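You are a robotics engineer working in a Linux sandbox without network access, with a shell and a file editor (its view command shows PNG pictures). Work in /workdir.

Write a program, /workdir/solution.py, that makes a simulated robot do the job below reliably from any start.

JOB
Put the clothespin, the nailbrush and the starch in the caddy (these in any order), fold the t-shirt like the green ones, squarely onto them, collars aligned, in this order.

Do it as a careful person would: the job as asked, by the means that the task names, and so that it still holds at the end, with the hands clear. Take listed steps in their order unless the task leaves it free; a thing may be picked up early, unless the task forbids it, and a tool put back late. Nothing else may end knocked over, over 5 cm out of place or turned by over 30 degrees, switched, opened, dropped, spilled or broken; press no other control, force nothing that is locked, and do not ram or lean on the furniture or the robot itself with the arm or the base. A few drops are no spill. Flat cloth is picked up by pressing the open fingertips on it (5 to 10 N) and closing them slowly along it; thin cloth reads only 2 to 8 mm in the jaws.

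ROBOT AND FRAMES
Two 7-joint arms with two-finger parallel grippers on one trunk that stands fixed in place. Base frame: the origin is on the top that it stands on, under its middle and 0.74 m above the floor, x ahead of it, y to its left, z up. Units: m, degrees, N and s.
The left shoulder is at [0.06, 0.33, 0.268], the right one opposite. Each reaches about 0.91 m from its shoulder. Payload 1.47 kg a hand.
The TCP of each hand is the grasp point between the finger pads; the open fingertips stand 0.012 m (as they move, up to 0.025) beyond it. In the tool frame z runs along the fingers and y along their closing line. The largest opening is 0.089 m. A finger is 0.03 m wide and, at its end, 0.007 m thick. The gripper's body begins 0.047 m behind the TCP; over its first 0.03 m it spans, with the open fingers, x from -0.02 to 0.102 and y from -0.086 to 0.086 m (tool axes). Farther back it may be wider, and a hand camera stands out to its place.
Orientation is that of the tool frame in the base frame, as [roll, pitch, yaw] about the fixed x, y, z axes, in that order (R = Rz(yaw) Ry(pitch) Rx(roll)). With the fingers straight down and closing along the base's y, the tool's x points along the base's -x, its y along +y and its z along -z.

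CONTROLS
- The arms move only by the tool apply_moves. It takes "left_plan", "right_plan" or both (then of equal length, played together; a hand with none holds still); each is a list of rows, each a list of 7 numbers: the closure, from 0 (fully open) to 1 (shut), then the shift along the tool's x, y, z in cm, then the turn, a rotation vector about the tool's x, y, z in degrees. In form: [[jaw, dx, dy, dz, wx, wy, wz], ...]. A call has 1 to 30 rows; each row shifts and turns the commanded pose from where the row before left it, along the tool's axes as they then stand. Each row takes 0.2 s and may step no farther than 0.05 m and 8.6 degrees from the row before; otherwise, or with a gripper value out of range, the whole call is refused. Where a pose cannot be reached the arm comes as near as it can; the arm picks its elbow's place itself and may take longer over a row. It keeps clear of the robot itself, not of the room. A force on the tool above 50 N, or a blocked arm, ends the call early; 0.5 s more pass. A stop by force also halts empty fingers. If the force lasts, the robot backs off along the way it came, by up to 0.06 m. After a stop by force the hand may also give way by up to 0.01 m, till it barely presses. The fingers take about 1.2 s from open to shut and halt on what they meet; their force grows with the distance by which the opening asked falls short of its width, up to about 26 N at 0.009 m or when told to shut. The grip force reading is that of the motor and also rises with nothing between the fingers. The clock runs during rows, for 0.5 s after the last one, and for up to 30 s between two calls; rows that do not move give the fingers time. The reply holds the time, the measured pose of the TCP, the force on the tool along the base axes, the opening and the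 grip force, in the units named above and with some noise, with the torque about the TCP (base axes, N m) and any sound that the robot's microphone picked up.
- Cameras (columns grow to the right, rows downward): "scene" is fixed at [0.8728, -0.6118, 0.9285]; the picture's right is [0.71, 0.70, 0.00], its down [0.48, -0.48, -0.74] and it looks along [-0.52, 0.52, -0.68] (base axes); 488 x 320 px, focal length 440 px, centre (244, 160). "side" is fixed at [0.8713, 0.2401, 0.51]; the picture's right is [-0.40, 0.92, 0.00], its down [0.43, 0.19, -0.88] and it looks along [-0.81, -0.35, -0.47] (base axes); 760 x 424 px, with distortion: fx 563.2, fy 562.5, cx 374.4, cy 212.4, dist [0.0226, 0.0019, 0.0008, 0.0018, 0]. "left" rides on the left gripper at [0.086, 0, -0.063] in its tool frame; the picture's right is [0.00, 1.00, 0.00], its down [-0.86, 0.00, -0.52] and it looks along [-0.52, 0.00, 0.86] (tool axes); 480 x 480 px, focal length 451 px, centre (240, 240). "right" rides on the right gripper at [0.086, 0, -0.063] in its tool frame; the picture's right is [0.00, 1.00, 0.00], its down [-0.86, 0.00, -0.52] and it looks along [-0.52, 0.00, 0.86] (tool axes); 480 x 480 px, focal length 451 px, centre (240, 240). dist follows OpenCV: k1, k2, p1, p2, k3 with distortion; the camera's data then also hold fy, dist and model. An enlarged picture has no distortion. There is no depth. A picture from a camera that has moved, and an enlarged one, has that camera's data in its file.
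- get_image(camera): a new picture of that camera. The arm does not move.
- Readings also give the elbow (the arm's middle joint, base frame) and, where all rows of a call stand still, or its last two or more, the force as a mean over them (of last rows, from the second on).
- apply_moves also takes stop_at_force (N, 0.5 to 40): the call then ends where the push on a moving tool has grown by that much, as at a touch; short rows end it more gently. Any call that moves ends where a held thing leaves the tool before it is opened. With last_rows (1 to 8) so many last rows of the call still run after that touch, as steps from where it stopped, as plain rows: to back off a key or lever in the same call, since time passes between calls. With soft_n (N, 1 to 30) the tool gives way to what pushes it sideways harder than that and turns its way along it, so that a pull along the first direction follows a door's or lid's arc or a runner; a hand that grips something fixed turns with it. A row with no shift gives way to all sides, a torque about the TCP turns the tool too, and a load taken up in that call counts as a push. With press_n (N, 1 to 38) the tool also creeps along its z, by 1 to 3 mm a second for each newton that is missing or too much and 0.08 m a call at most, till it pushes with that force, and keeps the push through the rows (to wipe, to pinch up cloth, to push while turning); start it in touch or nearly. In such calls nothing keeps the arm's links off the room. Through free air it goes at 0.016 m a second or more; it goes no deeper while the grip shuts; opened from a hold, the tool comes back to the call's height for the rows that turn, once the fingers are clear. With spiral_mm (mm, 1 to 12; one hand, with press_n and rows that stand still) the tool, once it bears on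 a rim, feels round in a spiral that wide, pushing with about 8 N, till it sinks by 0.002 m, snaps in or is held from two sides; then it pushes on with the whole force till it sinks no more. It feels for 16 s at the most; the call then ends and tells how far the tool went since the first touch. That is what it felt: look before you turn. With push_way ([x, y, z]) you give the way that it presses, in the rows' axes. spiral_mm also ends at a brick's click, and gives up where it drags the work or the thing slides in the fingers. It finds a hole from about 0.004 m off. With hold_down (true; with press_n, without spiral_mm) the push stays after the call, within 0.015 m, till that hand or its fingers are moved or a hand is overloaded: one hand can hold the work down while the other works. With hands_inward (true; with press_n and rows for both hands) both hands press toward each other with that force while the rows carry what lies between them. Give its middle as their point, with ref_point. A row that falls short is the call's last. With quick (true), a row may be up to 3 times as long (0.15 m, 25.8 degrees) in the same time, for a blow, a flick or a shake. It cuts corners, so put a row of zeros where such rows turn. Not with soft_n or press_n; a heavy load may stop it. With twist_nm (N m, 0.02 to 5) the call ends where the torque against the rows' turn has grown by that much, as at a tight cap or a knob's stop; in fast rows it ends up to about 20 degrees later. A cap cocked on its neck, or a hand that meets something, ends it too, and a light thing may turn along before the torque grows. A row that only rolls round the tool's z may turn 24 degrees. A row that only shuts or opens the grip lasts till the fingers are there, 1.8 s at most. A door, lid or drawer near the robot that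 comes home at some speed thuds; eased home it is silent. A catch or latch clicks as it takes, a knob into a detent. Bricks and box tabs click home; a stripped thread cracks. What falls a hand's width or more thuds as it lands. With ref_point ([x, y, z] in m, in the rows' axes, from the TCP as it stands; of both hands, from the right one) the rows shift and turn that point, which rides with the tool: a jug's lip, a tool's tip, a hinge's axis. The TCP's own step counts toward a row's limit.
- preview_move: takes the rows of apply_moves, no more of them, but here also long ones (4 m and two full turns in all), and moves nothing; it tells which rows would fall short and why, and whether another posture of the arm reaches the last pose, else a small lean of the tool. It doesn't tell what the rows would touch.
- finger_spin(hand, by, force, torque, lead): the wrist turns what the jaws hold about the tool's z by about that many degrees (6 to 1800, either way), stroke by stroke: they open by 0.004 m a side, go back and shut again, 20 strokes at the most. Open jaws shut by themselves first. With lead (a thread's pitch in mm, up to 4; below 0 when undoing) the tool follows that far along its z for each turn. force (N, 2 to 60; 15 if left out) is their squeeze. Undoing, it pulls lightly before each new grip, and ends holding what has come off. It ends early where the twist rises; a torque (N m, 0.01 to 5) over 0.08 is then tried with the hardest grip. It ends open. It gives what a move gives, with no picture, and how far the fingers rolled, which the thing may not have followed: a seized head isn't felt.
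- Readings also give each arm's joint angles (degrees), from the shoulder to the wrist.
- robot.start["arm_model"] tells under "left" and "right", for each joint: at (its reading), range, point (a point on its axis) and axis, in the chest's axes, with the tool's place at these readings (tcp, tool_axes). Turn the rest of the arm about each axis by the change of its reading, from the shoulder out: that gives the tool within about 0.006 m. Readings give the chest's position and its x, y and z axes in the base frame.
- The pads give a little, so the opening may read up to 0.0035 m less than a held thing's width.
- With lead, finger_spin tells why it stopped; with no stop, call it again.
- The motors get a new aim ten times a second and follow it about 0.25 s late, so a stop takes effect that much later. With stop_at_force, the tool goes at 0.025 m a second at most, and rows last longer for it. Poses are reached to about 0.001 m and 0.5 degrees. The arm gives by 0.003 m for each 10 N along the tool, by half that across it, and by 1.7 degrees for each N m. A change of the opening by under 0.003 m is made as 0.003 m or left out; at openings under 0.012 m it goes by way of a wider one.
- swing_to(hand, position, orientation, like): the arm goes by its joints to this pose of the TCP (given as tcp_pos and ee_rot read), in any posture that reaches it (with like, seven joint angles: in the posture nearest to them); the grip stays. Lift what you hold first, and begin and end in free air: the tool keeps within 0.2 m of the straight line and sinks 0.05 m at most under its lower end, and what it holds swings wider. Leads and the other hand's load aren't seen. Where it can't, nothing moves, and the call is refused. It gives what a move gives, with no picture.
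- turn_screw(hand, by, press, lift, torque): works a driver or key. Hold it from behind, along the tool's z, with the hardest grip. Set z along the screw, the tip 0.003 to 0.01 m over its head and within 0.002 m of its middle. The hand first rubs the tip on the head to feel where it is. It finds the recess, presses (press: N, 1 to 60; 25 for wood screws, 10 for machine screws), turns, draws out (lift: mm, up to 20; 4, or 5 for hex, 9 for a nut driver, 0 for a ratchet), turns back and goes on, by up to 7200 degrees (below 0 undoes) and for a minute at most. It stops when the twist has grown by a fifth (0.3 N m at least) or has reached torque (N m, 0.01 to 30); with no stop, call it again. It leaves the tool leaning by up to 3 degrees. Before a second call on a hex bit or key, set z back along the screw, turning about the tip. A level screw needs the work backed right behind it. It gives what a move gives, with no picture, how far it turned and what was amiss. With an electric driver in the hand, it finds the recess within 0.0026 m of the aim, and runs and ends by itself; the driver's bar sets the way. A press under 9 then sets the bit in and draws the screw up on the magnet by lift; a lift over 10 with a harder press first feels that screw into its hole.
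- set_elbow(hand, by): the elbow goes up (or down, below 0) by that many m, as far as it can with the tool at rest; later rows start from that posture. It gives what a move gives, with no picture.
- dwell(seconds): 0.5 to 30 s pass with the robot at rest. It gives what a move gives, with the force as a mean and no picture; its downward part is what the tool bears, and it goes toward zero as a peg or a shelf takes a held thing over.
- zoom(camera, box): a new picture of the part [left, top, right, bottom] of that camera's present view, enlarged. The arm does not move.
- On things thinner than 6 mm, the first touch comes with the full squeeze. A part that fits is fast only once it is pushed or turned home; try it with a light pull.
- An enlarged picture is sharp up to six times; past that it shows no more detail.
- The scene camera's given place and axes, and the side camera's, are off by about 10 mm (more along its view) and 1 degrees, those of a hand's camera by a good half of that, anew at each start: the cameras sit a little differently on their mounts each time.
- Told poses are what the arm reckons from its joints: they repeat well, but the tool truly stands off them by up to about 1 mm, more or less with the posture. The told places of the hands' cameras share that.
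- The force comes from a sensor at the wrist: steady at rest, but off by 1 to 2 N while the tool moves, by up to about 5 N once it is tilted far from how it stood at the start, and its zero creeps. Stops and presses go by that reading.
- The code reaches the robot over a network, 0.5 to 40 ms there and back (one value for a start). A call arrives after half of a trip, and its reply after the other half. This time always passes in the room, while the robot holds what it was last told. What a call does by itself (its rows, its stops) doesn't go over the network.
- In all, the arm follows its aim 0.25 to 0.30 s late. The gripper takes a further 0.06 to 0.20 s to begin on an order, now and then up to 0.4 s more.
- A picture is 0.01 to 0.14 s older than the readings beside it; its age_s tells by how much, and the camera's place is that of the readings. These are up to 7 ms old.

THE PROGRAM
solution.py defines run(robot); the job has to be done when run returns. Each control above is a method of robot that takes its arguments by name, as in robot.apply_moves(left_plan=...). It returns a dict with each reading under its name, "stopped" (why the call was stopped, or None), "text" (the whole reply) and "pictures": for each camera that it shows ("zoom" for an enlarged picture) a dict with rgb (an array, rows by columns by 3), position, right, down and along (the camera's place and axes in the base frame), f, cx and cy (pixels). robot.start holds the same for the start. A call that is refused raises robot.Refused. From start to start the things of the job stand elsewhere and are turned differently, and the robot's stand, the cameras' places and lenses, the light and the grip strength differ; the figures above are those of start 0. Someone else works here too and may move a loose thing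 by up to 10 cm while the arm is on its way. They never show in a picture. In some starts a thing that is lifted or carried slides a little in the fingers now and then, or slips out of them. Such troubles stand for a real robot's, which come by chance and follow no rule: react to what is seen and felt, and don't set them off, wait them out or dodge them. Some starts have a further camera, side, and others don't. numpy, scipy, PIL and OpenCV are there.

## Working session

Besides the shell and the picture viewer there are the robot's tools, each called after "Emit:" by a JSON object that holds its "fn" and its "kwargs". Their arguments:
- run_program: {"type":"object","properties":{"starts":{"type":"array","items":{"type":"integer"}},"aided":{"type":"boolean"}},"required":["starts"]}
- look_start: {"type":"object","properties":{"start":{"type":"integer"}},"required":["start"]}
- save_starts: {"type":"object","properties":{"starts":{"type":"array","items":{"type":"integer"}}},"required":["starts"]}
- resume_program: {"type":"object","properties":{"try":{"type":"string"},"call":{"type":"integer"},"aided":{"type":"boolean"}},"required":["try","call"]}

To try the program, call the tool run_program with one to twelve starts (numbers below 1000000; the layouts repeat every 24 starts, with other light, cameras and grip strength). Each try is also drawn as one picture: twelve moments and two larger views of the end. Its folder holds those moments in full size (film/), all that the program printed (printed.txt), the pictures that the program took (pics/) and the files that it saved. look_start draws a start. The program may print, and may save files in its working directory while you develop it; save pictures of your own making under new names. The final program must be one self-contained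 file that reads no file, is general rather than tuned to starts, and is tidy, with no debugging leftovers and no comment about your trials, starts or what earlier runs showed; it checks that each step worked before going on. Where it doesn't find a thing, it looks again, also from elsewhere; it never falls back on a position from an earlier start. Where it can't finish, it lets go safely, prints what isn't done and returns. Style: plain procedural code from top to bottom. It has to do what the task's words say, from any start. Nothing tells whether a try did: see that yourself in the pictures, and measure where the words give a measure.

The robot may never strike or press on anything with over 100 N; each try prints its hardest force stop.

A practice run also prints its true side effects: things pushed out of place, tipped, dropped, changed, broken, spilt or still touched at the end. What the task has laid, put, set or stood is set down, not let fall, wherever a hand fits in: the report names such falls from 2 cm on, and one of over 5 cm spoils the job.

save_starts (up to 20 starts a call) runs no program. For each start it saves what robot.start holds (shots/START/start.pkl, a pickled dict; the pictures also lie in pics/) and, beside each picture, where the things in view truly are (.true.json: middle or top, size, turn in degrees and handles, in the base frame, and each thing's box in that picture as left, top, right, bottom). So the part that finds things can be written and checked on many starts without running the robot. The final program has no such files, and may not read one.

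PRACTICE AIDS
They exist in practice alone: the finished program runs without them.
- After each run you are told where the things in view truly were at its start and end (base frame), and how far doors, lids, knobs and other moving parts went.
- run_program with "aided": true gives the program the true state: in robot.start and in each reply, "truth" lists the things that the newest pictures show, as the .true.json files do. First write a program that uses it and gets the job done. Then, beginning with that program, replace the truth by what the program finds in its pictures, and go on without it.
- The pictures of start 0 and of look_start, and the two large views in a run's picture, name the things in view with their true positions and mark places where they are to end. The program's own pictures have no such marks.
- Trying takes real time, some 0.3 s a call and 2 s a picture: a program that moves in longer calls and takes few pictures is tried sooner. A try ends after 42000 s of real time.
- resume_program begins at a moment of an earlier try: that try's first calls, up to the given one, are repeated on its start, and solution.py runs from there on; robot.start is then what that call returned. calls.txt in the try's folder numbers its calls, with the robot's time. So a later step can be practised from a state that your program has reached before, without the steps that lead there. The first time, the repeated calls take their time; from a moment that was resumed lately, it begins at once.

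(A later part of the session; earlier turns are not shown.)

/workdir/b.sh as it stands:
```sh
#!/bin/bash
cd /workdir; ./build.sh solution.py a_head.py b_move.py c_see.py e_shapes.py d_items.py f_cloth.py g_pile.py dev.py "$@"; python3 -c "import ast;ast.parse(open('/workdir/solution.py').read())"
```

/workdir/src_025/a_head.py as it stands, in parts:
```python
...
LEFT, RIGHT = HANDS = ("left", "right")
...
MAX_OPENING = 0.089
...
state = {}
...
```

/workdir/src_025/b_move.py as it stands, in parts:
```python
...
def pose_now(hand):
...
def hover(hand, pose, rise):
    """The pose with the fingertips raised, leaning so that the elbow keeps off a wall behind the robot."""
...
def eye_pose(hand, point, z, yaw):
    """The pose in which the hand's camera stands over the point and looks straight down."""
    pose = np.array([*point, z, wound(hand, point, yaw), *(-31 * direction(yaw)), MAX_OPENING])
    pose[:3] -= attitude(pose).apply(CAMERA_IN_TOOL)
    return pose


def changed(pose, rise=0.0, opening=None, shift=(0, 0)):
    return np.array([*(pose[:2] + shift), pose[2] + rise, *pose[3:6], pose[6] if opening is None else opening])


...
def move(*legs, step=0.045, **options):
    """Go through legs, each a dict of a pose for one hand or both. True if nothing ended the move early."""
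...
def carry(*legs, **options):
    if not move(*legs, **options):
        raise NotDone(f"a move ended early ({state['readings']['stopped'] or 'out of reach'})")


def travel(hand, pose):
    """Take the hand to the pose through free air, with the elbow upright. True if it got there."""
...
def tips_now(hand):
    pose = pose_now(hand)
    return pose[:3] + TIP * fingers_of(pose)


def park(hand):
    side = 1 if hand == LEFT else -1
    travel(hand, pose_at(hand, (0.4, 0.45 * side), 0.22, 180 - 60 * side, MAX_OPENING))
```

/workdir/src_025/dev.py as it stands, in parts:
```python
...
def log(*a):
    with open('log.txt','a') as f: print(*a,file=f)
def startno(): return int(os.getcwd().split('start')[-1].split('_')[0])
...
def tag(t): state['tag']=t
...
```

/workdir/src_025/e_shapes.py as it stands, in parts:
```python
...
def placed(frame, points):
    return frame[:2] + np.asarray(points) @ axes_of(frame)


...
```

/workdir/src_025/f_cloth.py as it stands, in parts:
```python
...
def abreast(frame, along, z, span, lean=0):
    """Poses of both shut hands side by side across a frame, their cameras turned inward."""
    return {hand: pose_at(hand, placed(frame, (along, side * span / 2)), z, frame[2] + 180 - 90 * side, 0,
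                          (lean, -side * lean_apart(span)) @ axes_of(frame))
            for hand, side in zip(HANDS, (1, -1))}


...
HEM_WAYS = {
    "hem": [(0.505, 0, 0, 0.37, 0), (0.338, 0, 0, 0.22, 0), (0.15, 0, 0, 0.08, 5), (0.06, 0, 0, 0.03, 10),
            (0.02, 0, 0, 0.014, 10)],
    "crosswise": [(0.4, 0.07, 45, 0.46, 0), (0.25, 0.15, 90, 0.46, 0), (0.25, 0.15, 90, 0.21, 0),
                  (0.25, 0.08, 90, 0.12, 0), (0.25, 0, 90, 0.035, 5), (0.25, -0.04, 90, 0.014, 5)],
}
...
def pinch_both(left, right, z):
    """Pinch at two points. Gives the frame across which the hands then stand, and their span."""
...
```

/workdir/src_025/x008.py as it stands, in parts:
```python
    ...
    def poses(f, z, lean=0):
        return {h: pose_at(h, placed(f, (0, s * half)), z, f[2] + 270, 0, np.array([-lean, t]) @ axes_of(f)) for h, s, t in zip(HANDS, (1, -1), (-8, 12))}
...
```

Emit:
{"fn": "run_program", "kwargs": {"starts": [873,897,921,945,969,993], "aided": true}}

```text
start 873: the program crashed; ended at 141 s after 52 calls; force stops 0; side effects: none; picture: runs/026_start873/film.png
truly, at the start (base frame, m): clothespin middle [0.41, -0.327, 0.008], turned -116.0 degrees; line caddy top [0.235, -0.335, 0.004], turned 90.0 degrees; nailbrush middle [0.375, -0.222, 0.012], turned -82.0 degrees; starch middle [0.324, -0.458, 0.013], turned 91.0 degrees; yellow t-shirt middle [0.299, -0.031, 0.024], its own corners (two of the hem, then the upper outer ends) [[0.294, -0.061, 0.001], [0.314, -0.045, 0.001], [0.297, 0.024, 0.001], [0.367, -0.077, 0.007]], the middle of its top edge [0.243, -0.007, 0.01], 23% lying open; caddy middle [0.235, -0.335, 0.021], turned 90.0 degrees
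truly, at the end (base frame, m): clothespin middle [0.41, -0.327, 0.008], turned -116.0 degrees; line caddy top [0.235, -0.335, 0.004], turned 90.0 degrees; nailbrush middle [0.375, -0.222, 0.012], turned -82.0 degrees; starch middle [0.324, -0.458, 0.013], turned 91.0 degrees; yellow t-shirt middle [0.299, -0.031, 0.024], its own corners (two of the hem, then the upper outer ends) [[0.294, -0.061, 0.001], [0.314, -0.045, 0.001], [0.297, 0.024, 0.001], [0.367, -0.077, 0.007]], the middle of its top edge [0.243, -0.007, 0.01], 23% lying open; caddy middle [0.235, -0.335, 0.021], turned 90.0 degrees; folded green t-shirt middle [0.296, 0.349, 0.031], turned 60.0 degrees; folded green t-shirt middle [0.303, 0.351, 0.01], turned 58.0 degrees
Traceback (most recent call last):
  File "solution.py", line 1578, in run
    raise SystemError("free-air test only")
SystemError: free-air test only

start 897: the program crashed; ended at 126 s after 51 calls; force stops 0; side effects: none; picture: runs/026_start897/film.png
truly, at the start (base frame, m): clothespin middle [0.41, -0.327, 0.008], turned -116.0 degrees; line caddy top [0.235, -0.335, 0.004], turned 90.0 degrees; nailbrush middle [0.375, -0.222, 0.012], turned -82.0 degrees; starch middle [0.324, -0.458, 0.013], turned 91.0 degrees; yellow t-shirt middle [0.299, -0.031, 0.024], its own corners (two of the hem, then the upper outer ends) [[0.294, -0.061, 0.001], [0.314, -0.045, 0.001], [0.297, 0.024, 0.001], [0.367, -0.077, 0.007]], the middle of its top edge [0.243, -0.007, 0.01], 23% lying open; caddy middle [0.235, -0.335, 0.021], turned 90.0 degrees
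truly, at the end (base frame, m): clothespin middle [0.41, -0.327, 0.008], turned -116.0 degrees; line caddy top [0.235, -0.335, 0.004], turned 90.0 degrees; nailbrush middle [0.375, -0.222, 0.012], turned -82.0 degrees; starch middle [0.324, -0.458, 0.013], turned 91.0 degrees; yellow t-shirt middle [0.299, -0.031, 0.024], its own corners (two of the hem, then the upper outer ends) [[0.294, -0.061, 0.001], [0.314, -0.045, 0.001], [0.297, 0.024, 0.001], [0.367, -0.077, 0.007]], the middle of its top edge [0.243, -0.007, 0.01], 23% lying open; caddy middle [0.235, -0.335, 0.021], turned 90.0 degrees; folded green t-shirt middle [0.296, 0.349, 0.031], turned 60.0 degrees; folded green t-shirt middle [0.303, 0.351, 0.01], turned 58.0 degrees
Traceback (most recent call last):
  File "solution.py", line 1578, in run
    raise SystemError("free-air test only")
SystemError: free-air test only

start 921: the program crashed; ended at 134 s after 52 calls; force stops 0; side effects: none; picture: runs/026_start921/film.png
truly, at the start (base frame, m): clothespin middle [0.41, -0.327, 0.008], turned -116.0 degrees; line caddy top [0.235, -0.335, 0.004], turned 90.0 degrees; nailbrush middle [0.375, -0.222, 0.012], turned -82.0 degrees; starch middle [0.324, -0.458, 0.013], turned 91.0 degrees; yellow t-shirt middle [0.299, -0.031, 0.024], its own corners (two of the hem, then the upper outer ends) [[0.294, -0.061, 0.001], [0.314, -0.045, 0.001], [0.297, 0.024, 0.001], [0.367, -0.077, 0.007]], the middle of its top edge [0.243, -0.007, 0.01], 23% lying open; caddy middle [0.235, -0.335, 0.021], turned 90.0 degrees
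truly, at the end (base frame, m): clothespin middle [0.41, -0.327, 0.008], turned -116.0 degrees; line caddy top [0.235, -0.335, 0.004], turned 90.0 degrees; nailbrush middle [0.375, -0.222, 0.012], turned -82.0 degrees; starch middle [0.324, -0.458, 0.013], turned 91.0 degrees; yellow t-shirt middle [0.299, -0.031, 0.024], its own corners (two of the hem, then the upper outer ends) [[0.294, -0.061, 0.001], [0.314, -0.045, 0.001], [0.297, 0.024, 0.001], [0.367, -0.077, 0.007]], the middle of its top edge [0.243, -0.007, 0.01], 23% lying open; caddy middle [0.235, -0.335, 0.021], turned 90.0 degrees; folded green t-shirt middle [0.296, 0.349, 0.031], turned 60.0 degrees; folded green t-shirt middle [0.303, 0.351, 0.01], turned 58.0 degrees
Traceback (most recent call last):
  File "solution.py", line 1578, in run
    raise SystemError("free-air test only")
SystemError: free-air test only

start 945: the program crashed; ended at 124 s after 51 calls; force stops 0; side effects: none; picture: runs/026_start945/film.png
truly, at the start (base frame, m): clothespin middle [0.41, -0.327, 0.008], turned -116.0 degrees; line caddy top [0.235, -0.335, 0.004], turned 90.0 degrees; nailbrush middle [0.375, -0.222, 0.012], turned -82.0 degrees; starch middle [0.324, -0.458, 0.013], turned 91.0 degrees; yellow t-shirt middle [0.299, -0.031, 0.024], its own corners (two of the hem, then the upper outer ends) [[0.294, -0.061, 0.001], [0.314, -0.045, 0.001], [0.297, 0.024, 0.001], [0.367, -0.077, 0.007]], the middle of its top edge [0.243, -0.007, 0.01], 23% lying open; caddy middle [0.235, -0.335, 0.021], turned 90.0 degrees
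truly, at the end (base frame, m): clothespin middle [0.41, -0.327, 0.008], turned -116.0 degrees; line caddy top [0.235, -0.335, 0.004], turned 90.0 degrees; nailbrush middle [0.375, -0.222, 0.012], turned -82.0 degrees; starch middle [0.324, -0.458, 0.013], turned 91.0 degrees; yellow t-shirt middle [0.299, -0.031, 0.024], its own corners (two of the hem, then the upper outer ends) [[0.294, -0.061, 0.001], [0.314, -0.045, 0.001], [0.297, 0.024, 0.001], [0.367, -0.077, 0.007]], the middle of its top edge [0.243, -0.007, 0.01], 23% lying open; caddy middle [0.235, -0.335, 0.021], turned 90.0 degrees; folded green t-shirt middle [0.296, 0.349, 0.031], turned 60.0 degrees; folded green t-shirt middle [0.303, 0.351, 0.01], turned 58.0 degrees
Traceback (most recent call last):
  File "solution.py", line 1578, in run
    raise SystemError("free-air test only")
SystemError: free-air test only

start 969: the program crashed; ended at 120 s after 57 calls; force stops 0; side effects: none; picture: runs/026_start969/film.png
truly, at the start (base frame, m): clothespin middle [0.41, -0.327, 0.008], turned -116.0 degrees; line caddy top [0.235, -0.335, 0.004], turned 90.0 degrees; nailbrush middle [0.375, -0.222, 0.012], turned -82.0 degrees; starch middle [0.324, -0.458, 0.013], turned 91.0 degrees; yellow t-shirt middle [0.299, -0.031, 0.024], its own corners (two of the hem, then the upper outer ends) [[0.294, -0.061, 0.001], [0.314, -0.045, 0.001], [0.297, 0.024, 0.001], [0.367, -0.077, 0.007]], the middle of its top edge [0.243, -0.007, 0.01], 23% lying open
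truly, at the end (base frame, m): clothespin middle [0.41, -0.327, 0.008], turned -116.0 degrees; line caddy top [0.235, -0.335, 0.004], turned 90.0 degrees; nailbrush middle [0.375, -0.222, 0.012], turned -82.0 degrees; starch middle [0.324, -0.458, 0.013], turned 91.0 degrees; yellow t-shirt middle [0.299, -0.031, 0.024], its own corners (two of the hem, then the upper outer ends) [[0.294, -0.061, 0.001], [0.314, -0.045, 0.001], [0.297, 0.024, 0.001], [0.367, -0.077, 0.007]], the middle of its top edge [0.243, -0.007, 0.01], 23% lying open; caddy middle [0.235, -0.335, 0.021], turned 90.0 degrees; folded green t-shirt middle [0.296, 0.349, 0.031], turned 60.0 degrees; folded green t-shirt middle [0.303, 0.351, 0.01], turned 58.0 degrees
Traceback (most recent call last):
  File "solution.py", line 1578, in run
    raise SystemError("free-air test only")
SystemError: free-air test only

start 993: the program crashed; ended at 126 s after 51 calls; force stops 0; side effects: none; picture: runs/026_start993/film.png
truly, at the start (base frame, m): clothespin middle [0.41, -0.327, 0.008], turned -116.0 degrees; line caddy top [0.235, -0.335, 0.004], turned 90.0 degrees; nailbrush middle [0.375, -0.222, 0.012], turned -82.0 degrees; starch middle [0.324, -0.458, 0.013], turned 91.0 degrees; yellow t-shirt middle [0.299, -0.031, 0.024], its own corners (two of the hem, then the upper outer ends) [[0.294, -0.061, 0.001], [0.314, -0.045, 0.001], [0.297, 0.024, 0.001], [0.367, -0.077, 0.007]], the middle of its top edge [0.243, -0.007, 0.01], 23% lying open; caddy middle [0.235, -0.335, 0.021], turned 90.0 degrees
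truly, at the end (base frame, m): clothespin middle [0.41, -0.327, 0.008], turned -116.0 degrees; line caddy top [0.235, -0.335, 0.004], turned 90.0 degrees; nailbrush middle [0.375, -0.222, 0.012], turned -82.0 degrees; starch middle [0.324, -0.458, 0.013], turned 91.0 degrees; yellow t-shirt middle [0.299, -0.031, 0.024], its own corners (two of the hem, then the upper outer ends) [[0.294, -0.061, 0.001], [0.314, -0.045, 0.001], [0.297, 0.024, 0.001], [0.367, -0.077, 0.007]], the middle of its top edge [0.243, -0.007, 0.01], 23% lying open; caddy middle [0.235, -0.335, 0.021], turned 90.0 degrees; folded green t-shirt middle [0.296, 0.349, 0.031], turned 60.0 degrees; folded green t-shirt middle [0.303, 0.351, 0.01], turned 58.0 degrees
Traceback (most recent call last):
  File "solution.py", line 1578, in run
    raise SystemError("free-air test only")
SystemError: free-air test only
```

```bash
cd /workdir && cp final_025.py solution.py; grep -h RESULT runs/026_*/log.txt | cut -c1-900; grep -h "short" runs/026_*/log.txt | grep -v RESULT | cut -c1-560 | head -20; ls runs/026_*/*.pkl
```

```text
RESULT [0.096, -0.022, 0.0] 0.262 ok
RESULT [0.096, -0.022, 0.0] 0.275 ok
RESULT [0.096, -0.022, 0.0] 0.29 ok
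RESULT [0.096, -0.022, 0.0] 0.31 ok
RESULT [0.081, -0.016, -4.6] 0.262 ok
RESULT [0.081, -0.016, -4.6] 0.275 ok
RESULT [0.081, -0.016, -4.6] 0.29 ok
RESULT [0.081, -0.016, -4.6] 0.31 ok
RESULT [0.081, 0.0, 0.0] 0.262 ok
RESULT [0.081, 0.0, 0.0] 0.275 ok
RESULT [0.081, 0.0, 0.0] 0.29 ok
RESULT [0.081, 0.0, 0.0] 0.31 ok
RESULT [0.097, 0.015, 0.0] 0.262 ok
RESULT [0.097, 0.015, 0.0] 0.275 ok
RESULT [0.097, 0.015, 0.0] 0.29 ok
RESULT [0.097, 0.015, 0.0] 0.31 ok
RESULT [0.097, 0.038, 0.0] 0.262 ok
RESULT [0.097, 0.038, 0.0] 0.275 FAIL time_s: 51.1 | left_tcp_pos: [0.2658, 0.1926, 0.4836] | left_ee_rot: [-178.7, 1.7, -12.9] | left_ft_force: [0.2, -0.2, 0.0] | left_wrist_torque: [0.04, 0.02, 0.0] | left_opening: 0.0 | left_gripper_force: 13.3 | left_joint angles: [16.4, -33.7, 9.4, 102.7, 4.7, 112.4, 13.0] | left_elbow: [-0.057, 0.3561, 0.5411] | right_tcp_pos: [0.5238, 0.1046, 0.4822] | right_ee_rot: [155.3, 12.0, 158.2] | right_ft_force: [0.0, -0.3, -0.1] | right_wrist_torque: [0.03, -0.03, 0.04] | right_opening: 0.0 | right_gripper_force: 16.0 | right_jo [16.4, -33.7, 9.4, 102.7, 4.7, 112.4, 13.0] [175.3, -37.0, -93.9, 62.8, -49.2, 83.5, -96.6] [-0.057, 0.3561, 0.5411] [0.2429, -0.2919, 0.5001]
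RESULT [0.097, 0.038, 0.0] 0.29 ok
RESULT [0.097, 0.038, 0.0] 0.31 ok
RESULT [0.146, 0.002, 0.0] 0.262 ok
RESULT [0.146, 0.002, 0.0] 0.275 ok
RESULT [0.146, 0.002, 0.0] 0.29 ok
RESULT [0.146, 0.002, 0.0] 0.31 ok
  [[0.097, 0.038, 0.0] 0.275] rows 28 t 51.1 real 16 l [0.265, 0.193, 0.459] [167, -1, 2] F[0.2, -0.2, 0.0] o0.0 g13.3 e-0.06 r [0.532, 0.113, 0.46] [341, 20, 19] F[0.0, -0.3, -0.1] o0.0 g16.0 e0.24  right hand out of reach, approached as far as the arm can: row 14 (row 14: joint 1 at its end (1 is at the shoulder); short by 0.028 m and 6.0 degrees)
runs/026_start969/01_[0.097, 0.038, 0.0] 0.275_failscene.pkl
runs/026_start969/02_[0.097, 0.038, 0.0] 0.275_failside.pkl
```

```bash
cd /workdir && cat > src/x027.py <<'EOF'
def variants(robot): pass
def joints(): return [np.round(state["readings"][h + "_joint angles"][:3]).astype(int).tolist() for h in HANDS]
def pinch(poses, force=6, leader=None, rows=2):
    for hand in HANDS:
        travel(hand, hover(hand, poses[hand], 0.11))
    carry({h: changed(p, 0.004) for h, p in poses.items()})
    state["opening"].update({hand: 0 for hand in poses})
LIFTS = {"old": lambda w: [(0, 0.08), (0.25, 0.24), (0.6, 0.4), (1, 0.46)], "near": lambda w: [(0, 0.08), (0.25, 0.24), (0.5, 0.4), (0.65, 0.46)]}
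def run(robot):
    state.clear()
    state.update(robot=robot, readings=robot.start, opening={hand: MAX_OPENING for hand in HANDS},
                 mount={hand: np.zeros(6) for hand in HANDS}, greys={hand: np.zeros((0, 3)) for hand in HANDS})
    k = (startno() - 873) // 24
    work = state["work"] = np.array([(0.096, -0.022, 0), (0.081, -0.016, -4.6), (0.081, 0, 0), (0.097, 0.015, 0), (0.097, 0.038, 0), (0.146, 0.002, 0)][k % 6])
    name = list(LIFTS)[k // 6]; rng = np.random.default_rng(k % 6)
    for n in range(6):
        f = work + rng.normal(size=3) * (0.008, 0.008, 2); span = rng.uniform(0.268, 0.285)
        tag(f"{name} {work.tolist()} {n}")
        for hand in HANDS[::-1]: park(hand)
        travel(LEFT, eye_pose(LEFT, placed(work, (0.225, 0.035)), 0.66, work[2] + 90))
        taken, span = pinch_both(*placed(f, [(0.012, span / 2), (0.012, -span / 2)]), 0.006)
        hung = np.append(placed(work, (0.555, 0)), work[2]); J = [joints()]
        try:
            carry(*(abreast(taken + (hung - taken) * share, 0, z, span) for share, z in LIFTS[name](work)), step=0.07)
            J.append(joints())
            carry(*(abreast(np.append(placed(work, place), work[2] + turn), 0, max(z, 0.1), span, lean)
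                    for *place, turn, z, lean in HEM_WAYS["crosswise"]))
            log("RESULT", state["tag"], "ok", J, joints())
        except NotDone:
            log("RESULT", state["tag"], "FAIL", J, joints(), [l[-110:] for l in state["readings"]["text"].split("\n") if "short" in l])
        move({hand: changed(pose_now(hand), 0.25 - min(0.25, tips_now(hand)[2])) for hand in HANDS})
        travel(LEFT, changed(pose_now(LEFT), shift=(0, 0.1)))
    raise SystemError("free-air test only")
V = {}
EOF
./b.sh h_run.py x027.py && echo built
```

```text
built
```

Emit:
{"fn": "run_program", "kwargs": {"starts": [873,897,921,945,969,993,1017,1041,1065,1089,1113,1137], "aided": true}}

```text
start 873: the program crashed; ended at 211 s after 82 calls; force stops 0; side effects: none; picture: runs/027_start873/film.png
truly, at the start (base frame, m): clothespin middle [0.41, -0.327, 0.008], turned -116.0 degrees; line caddy top [0.235, -0.335, 0.004], turned 90.0 degrees; nailbrush middle [0.375, -0.222, 0.012], turned -82.0 degrees; starch middle [0.324, -0.458, 0.013], turned 91.0 degrees; yellow t-shirt middle [0.299, -0.031, 0.024], its own corners (two of the hem, then the upper outer ends) [[0.294, -0.061, 0.001], [0.314, -0.045, 0.001], [0.297, 0.024, 0.001], [0.367, -0.077, 0.007]], the middle of its top edge [0.243, -0.007, 0.01], 23% lying open; caddy middle [0.235, -0.335, 0.021], turned 90.0 degrees
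truly, at the end (base frame, m): clothespin middle [0.41, -0.327, 0.008], turned -116.0 degrees; line caddy top [0.235, -0.335, 0.004], turned 90.0 degrees; nailbrush middle [0.375, -0.222, 0.012], turned -82.0 degrees; starch middle [0.324, -0.458, 0.013], turned 91.0 degrees; yellow t-shirt middle [0.299, -0.031, 0.024], its own corners (two of the hem, then the upper outer ends) [[0.294, -0.061, 0.001], [0.314, -0.045, 0.001], [0.297, 0.024, 0.001], [0.367, -0.077, 0.007]], the middle of its top edge [0.243, -0.007, 0.01], 23% lying open; folded green t-shirt middle [0.296, 0.349, 0.031], turned 60.0 degrees; folded green t-shirt middle [0.303, 0.351, 0.01], turned 58.0 degrees
Traceback (most recent call last):
  File "solution.py", line 1582, in run
    raise SystemError("free-air test only")
SystemError: free-air test only

start 897: the program crashed; ended at 217 s after 83 calls; force stops 0; side effects: none; picture: runs/027_start897/film.png
truly, at the start (base frame, m): clothespin middle [0.41, -0.327, 0.008], turned -116.0 degrees; line caddy top [0.235, -0.335, 0.004], turned 90.0 degrees; nailbrush middle [0.375, -0.222, 0.012], turned -82.0 degrees; starch middle [0.324, -0.458, 0.013], turned 91.0 degrees; yellow t-shirt middle [0.299, -0.031, 0.024], its own corners (two of the hem, then the upper outer ends) [[0.294, -0.061, 0.001], [0.314, -0.045, 0.001], [0.297, 0.024, 0.001], [0.367, -0.077, 0.007]], the middle of its top edge [0.243, -0.007, 0.01], 23% lying open; caddy middle [0.235, -0.335, 0.021], turned 90.0 degrees
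truly, at the end (base frame, m): clothespin middle [0.41, -0.327, 0.008], turned -116.0 degrees; line caddy top [0.235, -0.335, 0.004], turned 90.0 degrees; nailbrush middle [0.375, -0.222, 0.012], turned -82.0 degrees; starch middle [0.324, -0.458, 0.013], turned 91.0 degrees; yellow t-shirt middle [0.299, -0.031, 0.024], its own corners (two of the hem, then the upper outer ends) [[0.294, -0.061, 0.001], [0.314, -0.045, 0.001], [0.297, 0.024, 0.001], [0.367, -0.077, 0.007]], the middle of its top edge [0.243, -0.007, 0.01], 23% lying open; folded green t-shirt middle [0.296, 0.349, 0.031], turned 60.0 degrees; folded green t-shirt middle [0.303, 0.351, 0.01], turned 58.0 degrees; caddy middle [0.235, -0.335, 0.021], turned 90.0 degrees
Traceback (most recent call last):
  File "solution.py", line 1582, in run
    raise SystemError("free-air test only")
SystemError: free-air test only

start 921: the program crashed; ended at 212 s after 83 calls; force stops 0; side effects: none; picture: runs/027_start921/film.png
truly, at the start (base frame, m): clothespin middle [0.41, -0.327, 0.008], turned -116.0 degrees; line caddy top [0.235, -0.335, 0.004], turned 90.0 degrees; nailbrush middle [0.375, -0.222, 0.012], turned -82.0 degrees; starch middle [0.324, -0.458, 0.013], turned 91.0 degrees; yellow t-shirt middle [0.299, -0.031, 0.024], its own corners (two of the hem, then the upper outer ends) [[0.294, -0.061, 0.001], [0.314, -0.045, 0.001], [0.297, 0.024, 0.001], [0.367, -0.077, 0.007]], the middle of its top edge [0.243, -0.007, 0.01], 23% lying open; caddy middle [0.235, -0.335, 0.021], turned 90.0 degrees
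truly, at the end (base frame, m): clothespin middle [0.41, -0.327, 0.008], turned -116.0 degrees; line caddy top [0.235, -0.335, 0.004], turned 90.0 degrees; nailbrush middle [0.375, -0.222, 0.012], turned -82.0 degrees; starch middle [0.324, -0.458, 0.013], turned 91.0 degrees; yellow t-shirt middle [0.299, -0.031, 0.024], its own corners (two of the hem, then the upper outer ends) [[0.294, -0.061, 0.001], [0.314, -0.045, 0.001], [0.297, 0.024, 0.001], [0.367, -0.077, 0.007]], the middle of its top edge [0.243, -0.007, 0.01], 23% lying open; folded green t-shirt middle [0.296, 0.349, 0.031], turned 60.0 degrees; folded green t-shirt middle [0.303, 0.351, 0.01], turned 58.0 degrees
Traceback (most recent call last):
  File "solution.py", line 1582, in run
    raise SystemError("free-air test only")
SystemError: free-air test only

start 945: the program crashed; ended at 208 s after 83 calls; force stops 0; side effects: none; picture: runs/027_start945/film.png
truly, at the start (base frame, m): clothespin middle [0.41, -0.327, 0.008], turned -116.0 degrees; line caddy top [0.235, -0.335, 0.004], turned 90.0 degrees; nailbrush middle [0.375, -0.222, 0.012], turned -82.0 degrees; starch middle [0.324, -0.458, 0.013], turned 91.0 degrees; yellow t-shirt middle [0.299, -0.031, 0.024], its own corners (two of the hem, then the upper outer ends) [[0.294, -0.061, 0.001], [0.314, -0.045, 0.001], [0.297, 0.024, 0.001], [0.367, -0.077, 0.007]], the middle of its top edge [0.243, -0.007, 0.01], 23% lying open; caddy middle [0.235, -0.335, 0.021], turned 90.0 degrees
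truly, at the end (base frame, m): clothespin middle [0.41, -0.327, 0.008], turned -116.0 degrees; line caddy top [0.235, -0.335, 0.004], turned 90.0 degrees; nailbrush middle [0.375, -0.222, 0.012], turned -82.0 degrees; starch middle [0.324, -0.458, 0.013], turned 91.0 degrees; yellow t-shirt middle [0.299, -0.031, 0.024], its own corners (two of the hem, then the upper outer ends) [[0.294, -0.061, 0.001], [0.314, -0.045, 0.001], [0.297, 0.024, 0.001], [0.367, -0.077, 0.007]], the middle of its top edge [0.243, -0.007, 0.01], 23% lying open; folded green t-shirt middle [0.296, 0.349, 0.031], turned 60.0 degrees; folded green t-shirt middle [0.303, 0.351, 0.01], turned 58.0 degrees
Traceback (most recent call last):
  File "solution.py", line 1582, in run
    raise SystemError("free-air test only")
SystemError: free-air test only

start 969: the program crashed; ended at 208 s after 88 calls; force stops 0; side effects: none; picture: runs/027_start969/film.png
truly, at the start (base frame, m): clothespin middle [0.41, -0.327, 0.008], turned -116.0 degrees; line caddy top [0.235, -0.335, 0.004], turned 90.0 degrees; nailbrush middle [0.375, -0.222, 0.012], turned -82.0 degrees; starch middle [0.324, -0.458, 0.013], turned 91.0 degrees; yellow t-shirt middle [0.299, -0.031, 0.024], its own corners (two of the hem, then the upper outer ends) [[0.294, -0.061, 0.001], [0.314, -0.045, 0.001], [0.297, 0.024, 0.001], [0.367, -0.077, 0.007]], the middle of its top edge [0.243, -0.007, 0.01], 23% lying open
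truly, at the end (base frame, m): clothespin middle [0.41, -0.327, 0.008], turned -116.0 degrees; line caddy top [0.235, -0.335, 0.004], turned 90.0 degrees; nailbrush middle [0.375, -0.222, 0.012], turned -82.0 degrees; starch middle [0.324, -0.458, 0.013], turned 91.0 degrees; yellow t-shirt middle [0.299, -0.031, 0.024], its own corners (two of the hem, then the upper outer ends) [[0.294, -0.061, 0.001], [0.314, -0.045, 0.001], [0.297, 0.024, 0.001], [0.367, -0.077, 0.007]], the middle of its top edge [0.243, -0.007, 0.01], 23% lying open; folded green t-shirt middle [0.296, 0.349, 0.031], turned 60.0 degrees; folded green t-shirt middle [0.303, 0.351, 0.01], turned 58.0 degrees
Traceback (most recent call last):
  File "solution.py", line 1582, in run
    raise SystemError("free-air test only")
SystemError: free-air test only

start 993: the program crashed; ended at 210 s after 82 calls; force stops 0; side effects: none; picture: runs/027_start993/film.png
truly, at the start (base frame, m): clothespin middle [0.41, -0.327, 0.008], turned -116.0 degrees; line caddy top [0.235, -0.335, 0.004], turned 90.0 degrees; nailbrush middle [0.375, -0.222, 0.012], turned -82.0 degrees; starch middle [0.324, -0.458, 0.013], turned 91.0 degrees; yellow t-shirt middle [0.299, -0.031, 0.024], its own corners (two of the hem, then the upper outer ends) [[0.294, -0.061, 0.001], [0.314, -0.045, 0.001], [0.297, 0.024, 0.001], [0.367, -0.077, 0.007]], the middle of its top edge [0.243, -0.007, 0.01], 23% lying open; caddy middle [0.235, -0.335, 0.021], turned 90.0 degrees
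truly, at the end (base frame, m): clothespin middle [0.41, -0.327, 0.008], turned -116.0 degrees; line caddy top [0.235, -0.335, 0.004], turned 90.0 degrees; nailbrush middle [0.375, -0.222, 0.012], turned -82.0 degrees; starch middle [0.324, -0.458, 0.013], turned 91.0 degrees; yellow t-shirt middle [0.299, -0.031, 0.024], its own corners (two of the hem, then the upper outer ends) [[0.294, -0.061, 0.001], [0.314, -0.045, 0.001], [0.297, 0.024, 0.001], [0.367, -0.077, 0.007]], the middle of its top edge [0.243, -0.007, 0.01], 23% lying open; folded green t-shirt middle [0.296, 0.349, 0.031], turned 60.0 degrees; folded green t-shirt middle [0.303, 0.351, 0.01], turned 58.0 degrees
Traceback (most recent call last):
  File "solution.py", line 1582, in run
    raise SystemError("free-air test only")
SystemError: free-air test only

start 1017: the program crashed; ended at 210 s after 82 calls; force stops 0; side effects: none; picture: runs/027_start1017/film.png
truly, at the start (base frame, m): clothespin middle [0.41, -0.327, 0.008], turned -116.0 degrees; line caddy top [0.235, -0.335, 0.004], turned 90.0 degrees; nailbrush middle [0.375, -0.222, 0.012], turned -82.0 degrees; starch middle [0.324, -0.458, 0.013], turned 91.0 degrees; yellow t-shirt middle [0.299, -0.031, 0.024], its own corners (two of the hem, then the upper outer ends) [[0.294, -0.061, 0.001], [0.314, -0.045, 0.001], [0.297, 0.024, 0.001], [0.367, -0.077, 0.007]], the middle of its top edge [0.243, -0.007, 0.01], 23% lying open; caddy middle [0.235, -0.335, 0.021], turned 90.0 degrees
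truly, at the end (base frame, m): clothespin middle [0.41, -0.327, 0.008], turned -116.0 degrees; line caddy top [0.235, -0.335, 0.004], turned 90.0 degrees; nailbrush middle [0.375, -0.222, 0.012], turned -82.0 degrees; starch middle [0.324, -0.458, 0.013], turned 91.0 degrees; yellow t-shirt middle [0.299, -0.031, 0.024], its own corners (two of the hem, then the upper outer ends) [[0.294, -0.061, 0.001], [0.314, -0.045, 0.001], [0.297, 0.024, 0.001], [0.367, -0.077, 0.007]], the middle of its top edge [0.243, -0.007, 0.01], 23% lying open; folded green t-shirt middle [0.296, 0.349, 0.031], turned 60.0 degrees; folded green t-shirt middle [0.303, 0.351, 0.01], turned 58.0 degrees
Traceback (most recent call last):
  File "solution.py", line 1582, in run
    raise SystemError("free-air test only")
SystemError: free-air test only

start 1041: the program crashed; ended at 210 s after 82 calls; force stops 0; side effects: none; picture: runs/027_start1041/film.png
truly, at the start (base frame, m): clothespin middle [0.41, -0.327, 0.008], turned -116.0 degrees; line caddy top [0.235, -0.335, 0.004], turned 90.0 degrees; nailbrush middle [0.375, -0.222, 0.012], turned -82.0 degrees; starch middle [0.324, -0.458, 0.013], turned 91.0 degrees; yellow t-shirt middle [0.299, -0.031, 0.024], its own corners (two of the hem, then the upper outer ends) [[0.294, -0.061, 0.001], [0.314, -0.045, 0.001], [0.297, 0.024, 0.001], [0.367, -0.077, 0.007]], the middle of its top edge [0.243, -0.007, 0.01], 23% lying open; caddy middle [0.235, -0.335, 0.021], turned 90.0 degrees
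truly, at the end (base frame, m): clothespin middle [0.41, -0.327, 0.008], turned -116.0 degrees; line caddy top [0.235, -0.335, 0.004], turned 90.0 degrees; nailbrush middle [0.375, -0.222, 0.012], turned -82.0 degrees; starch middle [0.324, -0.458, 0.013], turned 91.0 degrees; yellow t-shirt middle [0.299, -0.031, 0.024], its own corners (two of the hem, then the upper outer ends) [[0.294, -0.061, 0.001], [0.314, -0.045, 0.001], [0.297, 0.024, 0.001], [0.367, -0.077, 0.007]], the middle of its top edge [0.243, -0.007, 0.01], 23% lying open; folded green t-shirt middle [0.296, 0.349, 0.031], turned 60.0 degrees; folded green t-shirt middle [0.303, 0.351, 0.01], turned 58.0 degrees; caddy middle [0.235, -0.335, 0.021], turned 90.0 degrees
Traceback (most recent call last):
  File "solution.py", line 1582, in run
    raise SystemError("free-air test only")
SystemError: free-air test only

start 1065: the program crashed; ended at 207 s after 82 calls; force stops 0; side effects: none; picture: runs/027_start1065/film.png
truly, at the start (base frame, m): clothespin middle [0.41, -0.327, 0.008], turned -116.0 degrees; line caddy top [0.235, -0.335, 0.004], turned 90.0 degrees; nailbrush middle [0.375, -0.222, 0.012], turned -82.0 degrees; starch middle [0.324, -0.458, 0.013], turned 91.0 degrees; yellow t-shirt middle [0.299, -0.031, 0.024], its own corners (two of the hem, then the upper outer ends) [[0.294, -0.061, 0.001], [0.314, -0.045, 0.001], [0.297, 0.024, 0.001], [0.367, -0.077, 0.007]], the middle of its top edge [0.243, -0.007, 0.01], 23% lying open; caddy middle [0.235, -0.335, 0.021], turned 90.0 degrees
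truly, at the end (base frame, m): clothespin middle [0.41, -0.327, 0.008], turned -116.0 degrees; line caddy top [0.235, -0.335, 0.004], turned 90.0 degrees; nailbrush middle [0.375, -0.222, 0.012], turned -82.0 degrees; starch middle [0.324, -0.458, 0.013], turned 91.0 degrees; yellow t-shirt middle [0.299, -0.031, 0.024], its own corners (two of the hem, then the upper outer ends) [[0.294, -0.061, 0.001], [0.314, -0.045, 0.001], [0.297, 0.024, 0.001], [0.367, -0.077, 0.007]], the middle of its top edge [0.243, -0.007, 0.01], 23% lying open; folded green t-shirt middle [0.296, 0.349, 0.031], turned 60.0 degrees; folded green t-shirt middle [0.303, 0.351, 0.01], turned 58.0 degrees
Traceback (most recent call last):
  File "solution.py", line 1582, in run
    raise SystemError("free-air test only")
SystemError: free-air test only

start 1089: the program crashed; ended at 200 s after 83 calls; force stops 0; side effects: none; picture: runs/027_start1089/film.png
truly, at the start (base frame, m): clothespin middle [0.41, -0.327, 0.008], turned -116.0 degrees; line caddy top [0.235, -0.335, 0.004], turned 90.0 degrees; nailbrush middle [0.375, -0.222, 0.012], turned -82.0 degrees; starch middle [0.324, -0.458, 0.013], turned 91.0 degrees; yellow t-shirt middle [0.299, -0.031, 0.024], its own corners (two of the hem, then the upper outer ends) [[0.294, -0.061, 0.001], [0.314, -0.045, 0.001], [0.297, 0.024, 0.001], [0.367, -0.077, 0.007]], the middle of its top edge [0.243, -0.007, 0.01], 23% lying open
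truly, at the end (base frame, m): clothespin middle [0.41, -0.327, 0.008], turned -116.0 degrees; line caddy top [0.235, -0.335, 0.004], turned 90.0 degrees; nailbrush middle [0.375, -0.222, 0.012], turned -82.0 degrees; starch middle [0.324, -0.458, 0.013], turned 91.0 degrees; yellow t-shirt middle [0.299, -0.031, 0.024], its own corners (two of the hem, then the upper outer ends) [[0.294, -0.061, 0.001], [0.314, -0.045, 0.001], [0.297, 0.024, 0.001], [0.367, -0.077, 0.007]], the middle of its top edge [0.243, -0.007, 0.01], 23% lying open; folded green t-shirt middle [0.296, 0.349, 0.031], turned 60.0 degrees; folded green t-shirt middle [0.303, 0.351, 0.01], turned 58.0 degrees
Traceback (most recent call last):
  File "solution.py", line 1582, in run
    raise SystemError("free-air test only")
SystemError: free-air test only

start 1113: the program crashed; ended at 216 s after 88 calls; force stops 0; side effects: none; picture: runs/027_start1113/film.png
truly, at the start (base frame, m): clothespin middle [0.41, -0.327, 0.008], turned -116.0 degrees; line caddy top [0.235, -0.335, 0.004], turned 90.0 degrees; nailbrush middle [0.375, -0.222, 0.012], turned -82.0 degrees; starch middle [0.324, -0.458, 0.013], turned 91.0 degrees; yellow t-shirt middle [0.299, -0.031, 0.024], its own corners (two of the hem, then the upper outer ends) [[0.294, -0.061, 0.001], [0.314, -0.045, 0.001], [0.297, 0.024, 0.001], [0.367, -0.077, 0.007]], the middle of its top edge [0.243, -0.007, 0.01], 23% lying open; caddy middle [0.235, -0.335, 0.021], turned 90.0 degrees
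truly, at the end (base frame, m): clothespin middle [0.41, -0.327, 0.008], turned -116.0 degrees; line caddy top [0.235, -0.335, 0.004], turned 90.0 degrees; nailbrush middle [0.375, -0.222, 0.012], turned -82.0 degrees; starch middle [0.324, -0.458, 0.013], turned 91.0 degrees; yellow t-shirt middle [0.299, -0.031, 0.024], its own corners (two of the hem, then the upper outer ends) [[0.294, -0.061, 0.001], [0.314, -0.045, 0.001], [0.297, 0.024, 0.001], [0.367, -0.077, 0.007]], the middle of its top edge [0.243, -0.007, 0.01], 23% lying open; folded green t-shirt middle [0.296, 0.349, 0.031], turned 60.0 degrees; folded green t-shirt middle [0.303, 0.351, 0.01], turned 58.0 degrees
Traceback (most recent call last):
  File "solution.py", line 1582, in run
    raise SystemError("free-air test only")
SystemError: free-air test only

start 1137: the program crashed; ended at 204 s after 82 calls; force stops 0; side effects: none; picture: runs/027_start1137/film.png
truly, at the start (base frame, m): clothespin middle [0.41, -0.327, 0.008], turned -116.0 degrees; line caddy top [0.235, -0.335, 0.004], turned 90.0 degrees; nailbrush middle [0.375, -0.222, 0.012], turned -82.0 degrees; starch middle [0.324, -0.458, 0.013], turned 91.0 degrees; yellow t-shirt middle [0.299, -0.031, 0.024], its own corners (two of the hem, then the upper outer ends) [[0.294, -0.061, 0.001], [0.314, -0.045, 0.001], [0.297, 0.024, 0.001], [0.367, -0.077, 0.007]], the middle of its top edge [0.243, -0.007, 0.01], 23% lying open
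truly, at the end (base frame, m): clothespin middle [0.41, -0.327, 0.008], turned -116.0 degrees; line caddy top [0.235, -0.335, 0.004], turned 90.0 degrees; nailbrush middle [0.375, -0.222, 0.012], turned -82.0 degrees; starch middle [0.324, -0.458, 0.013], turned 91.0 degrees; yellow t-shirt middle [0.299, -0.031, 0.024], its own corners (two of the hem, then the upper outer ends) [[0.294, -0.061, 0.001], [0.314, -0.045, 0.001], [0.297, 0.024, 0.001], [0.367, -0.077, 0.007]], the middle of its top edge [0.243, -0.007, 0.01], 23% lying open; folded green t-shirt middle [0.296, 0.349, 0.031], turned 60.0 degrees; folded green t-shirt middle [0.303, 0.351, 0.01], turned 58.0 degrees
Traceback (most recent call last):
  File "solution.py", line 1582, in run
    raise SystemError("free-air test only")
SystemError: free-air test only
```

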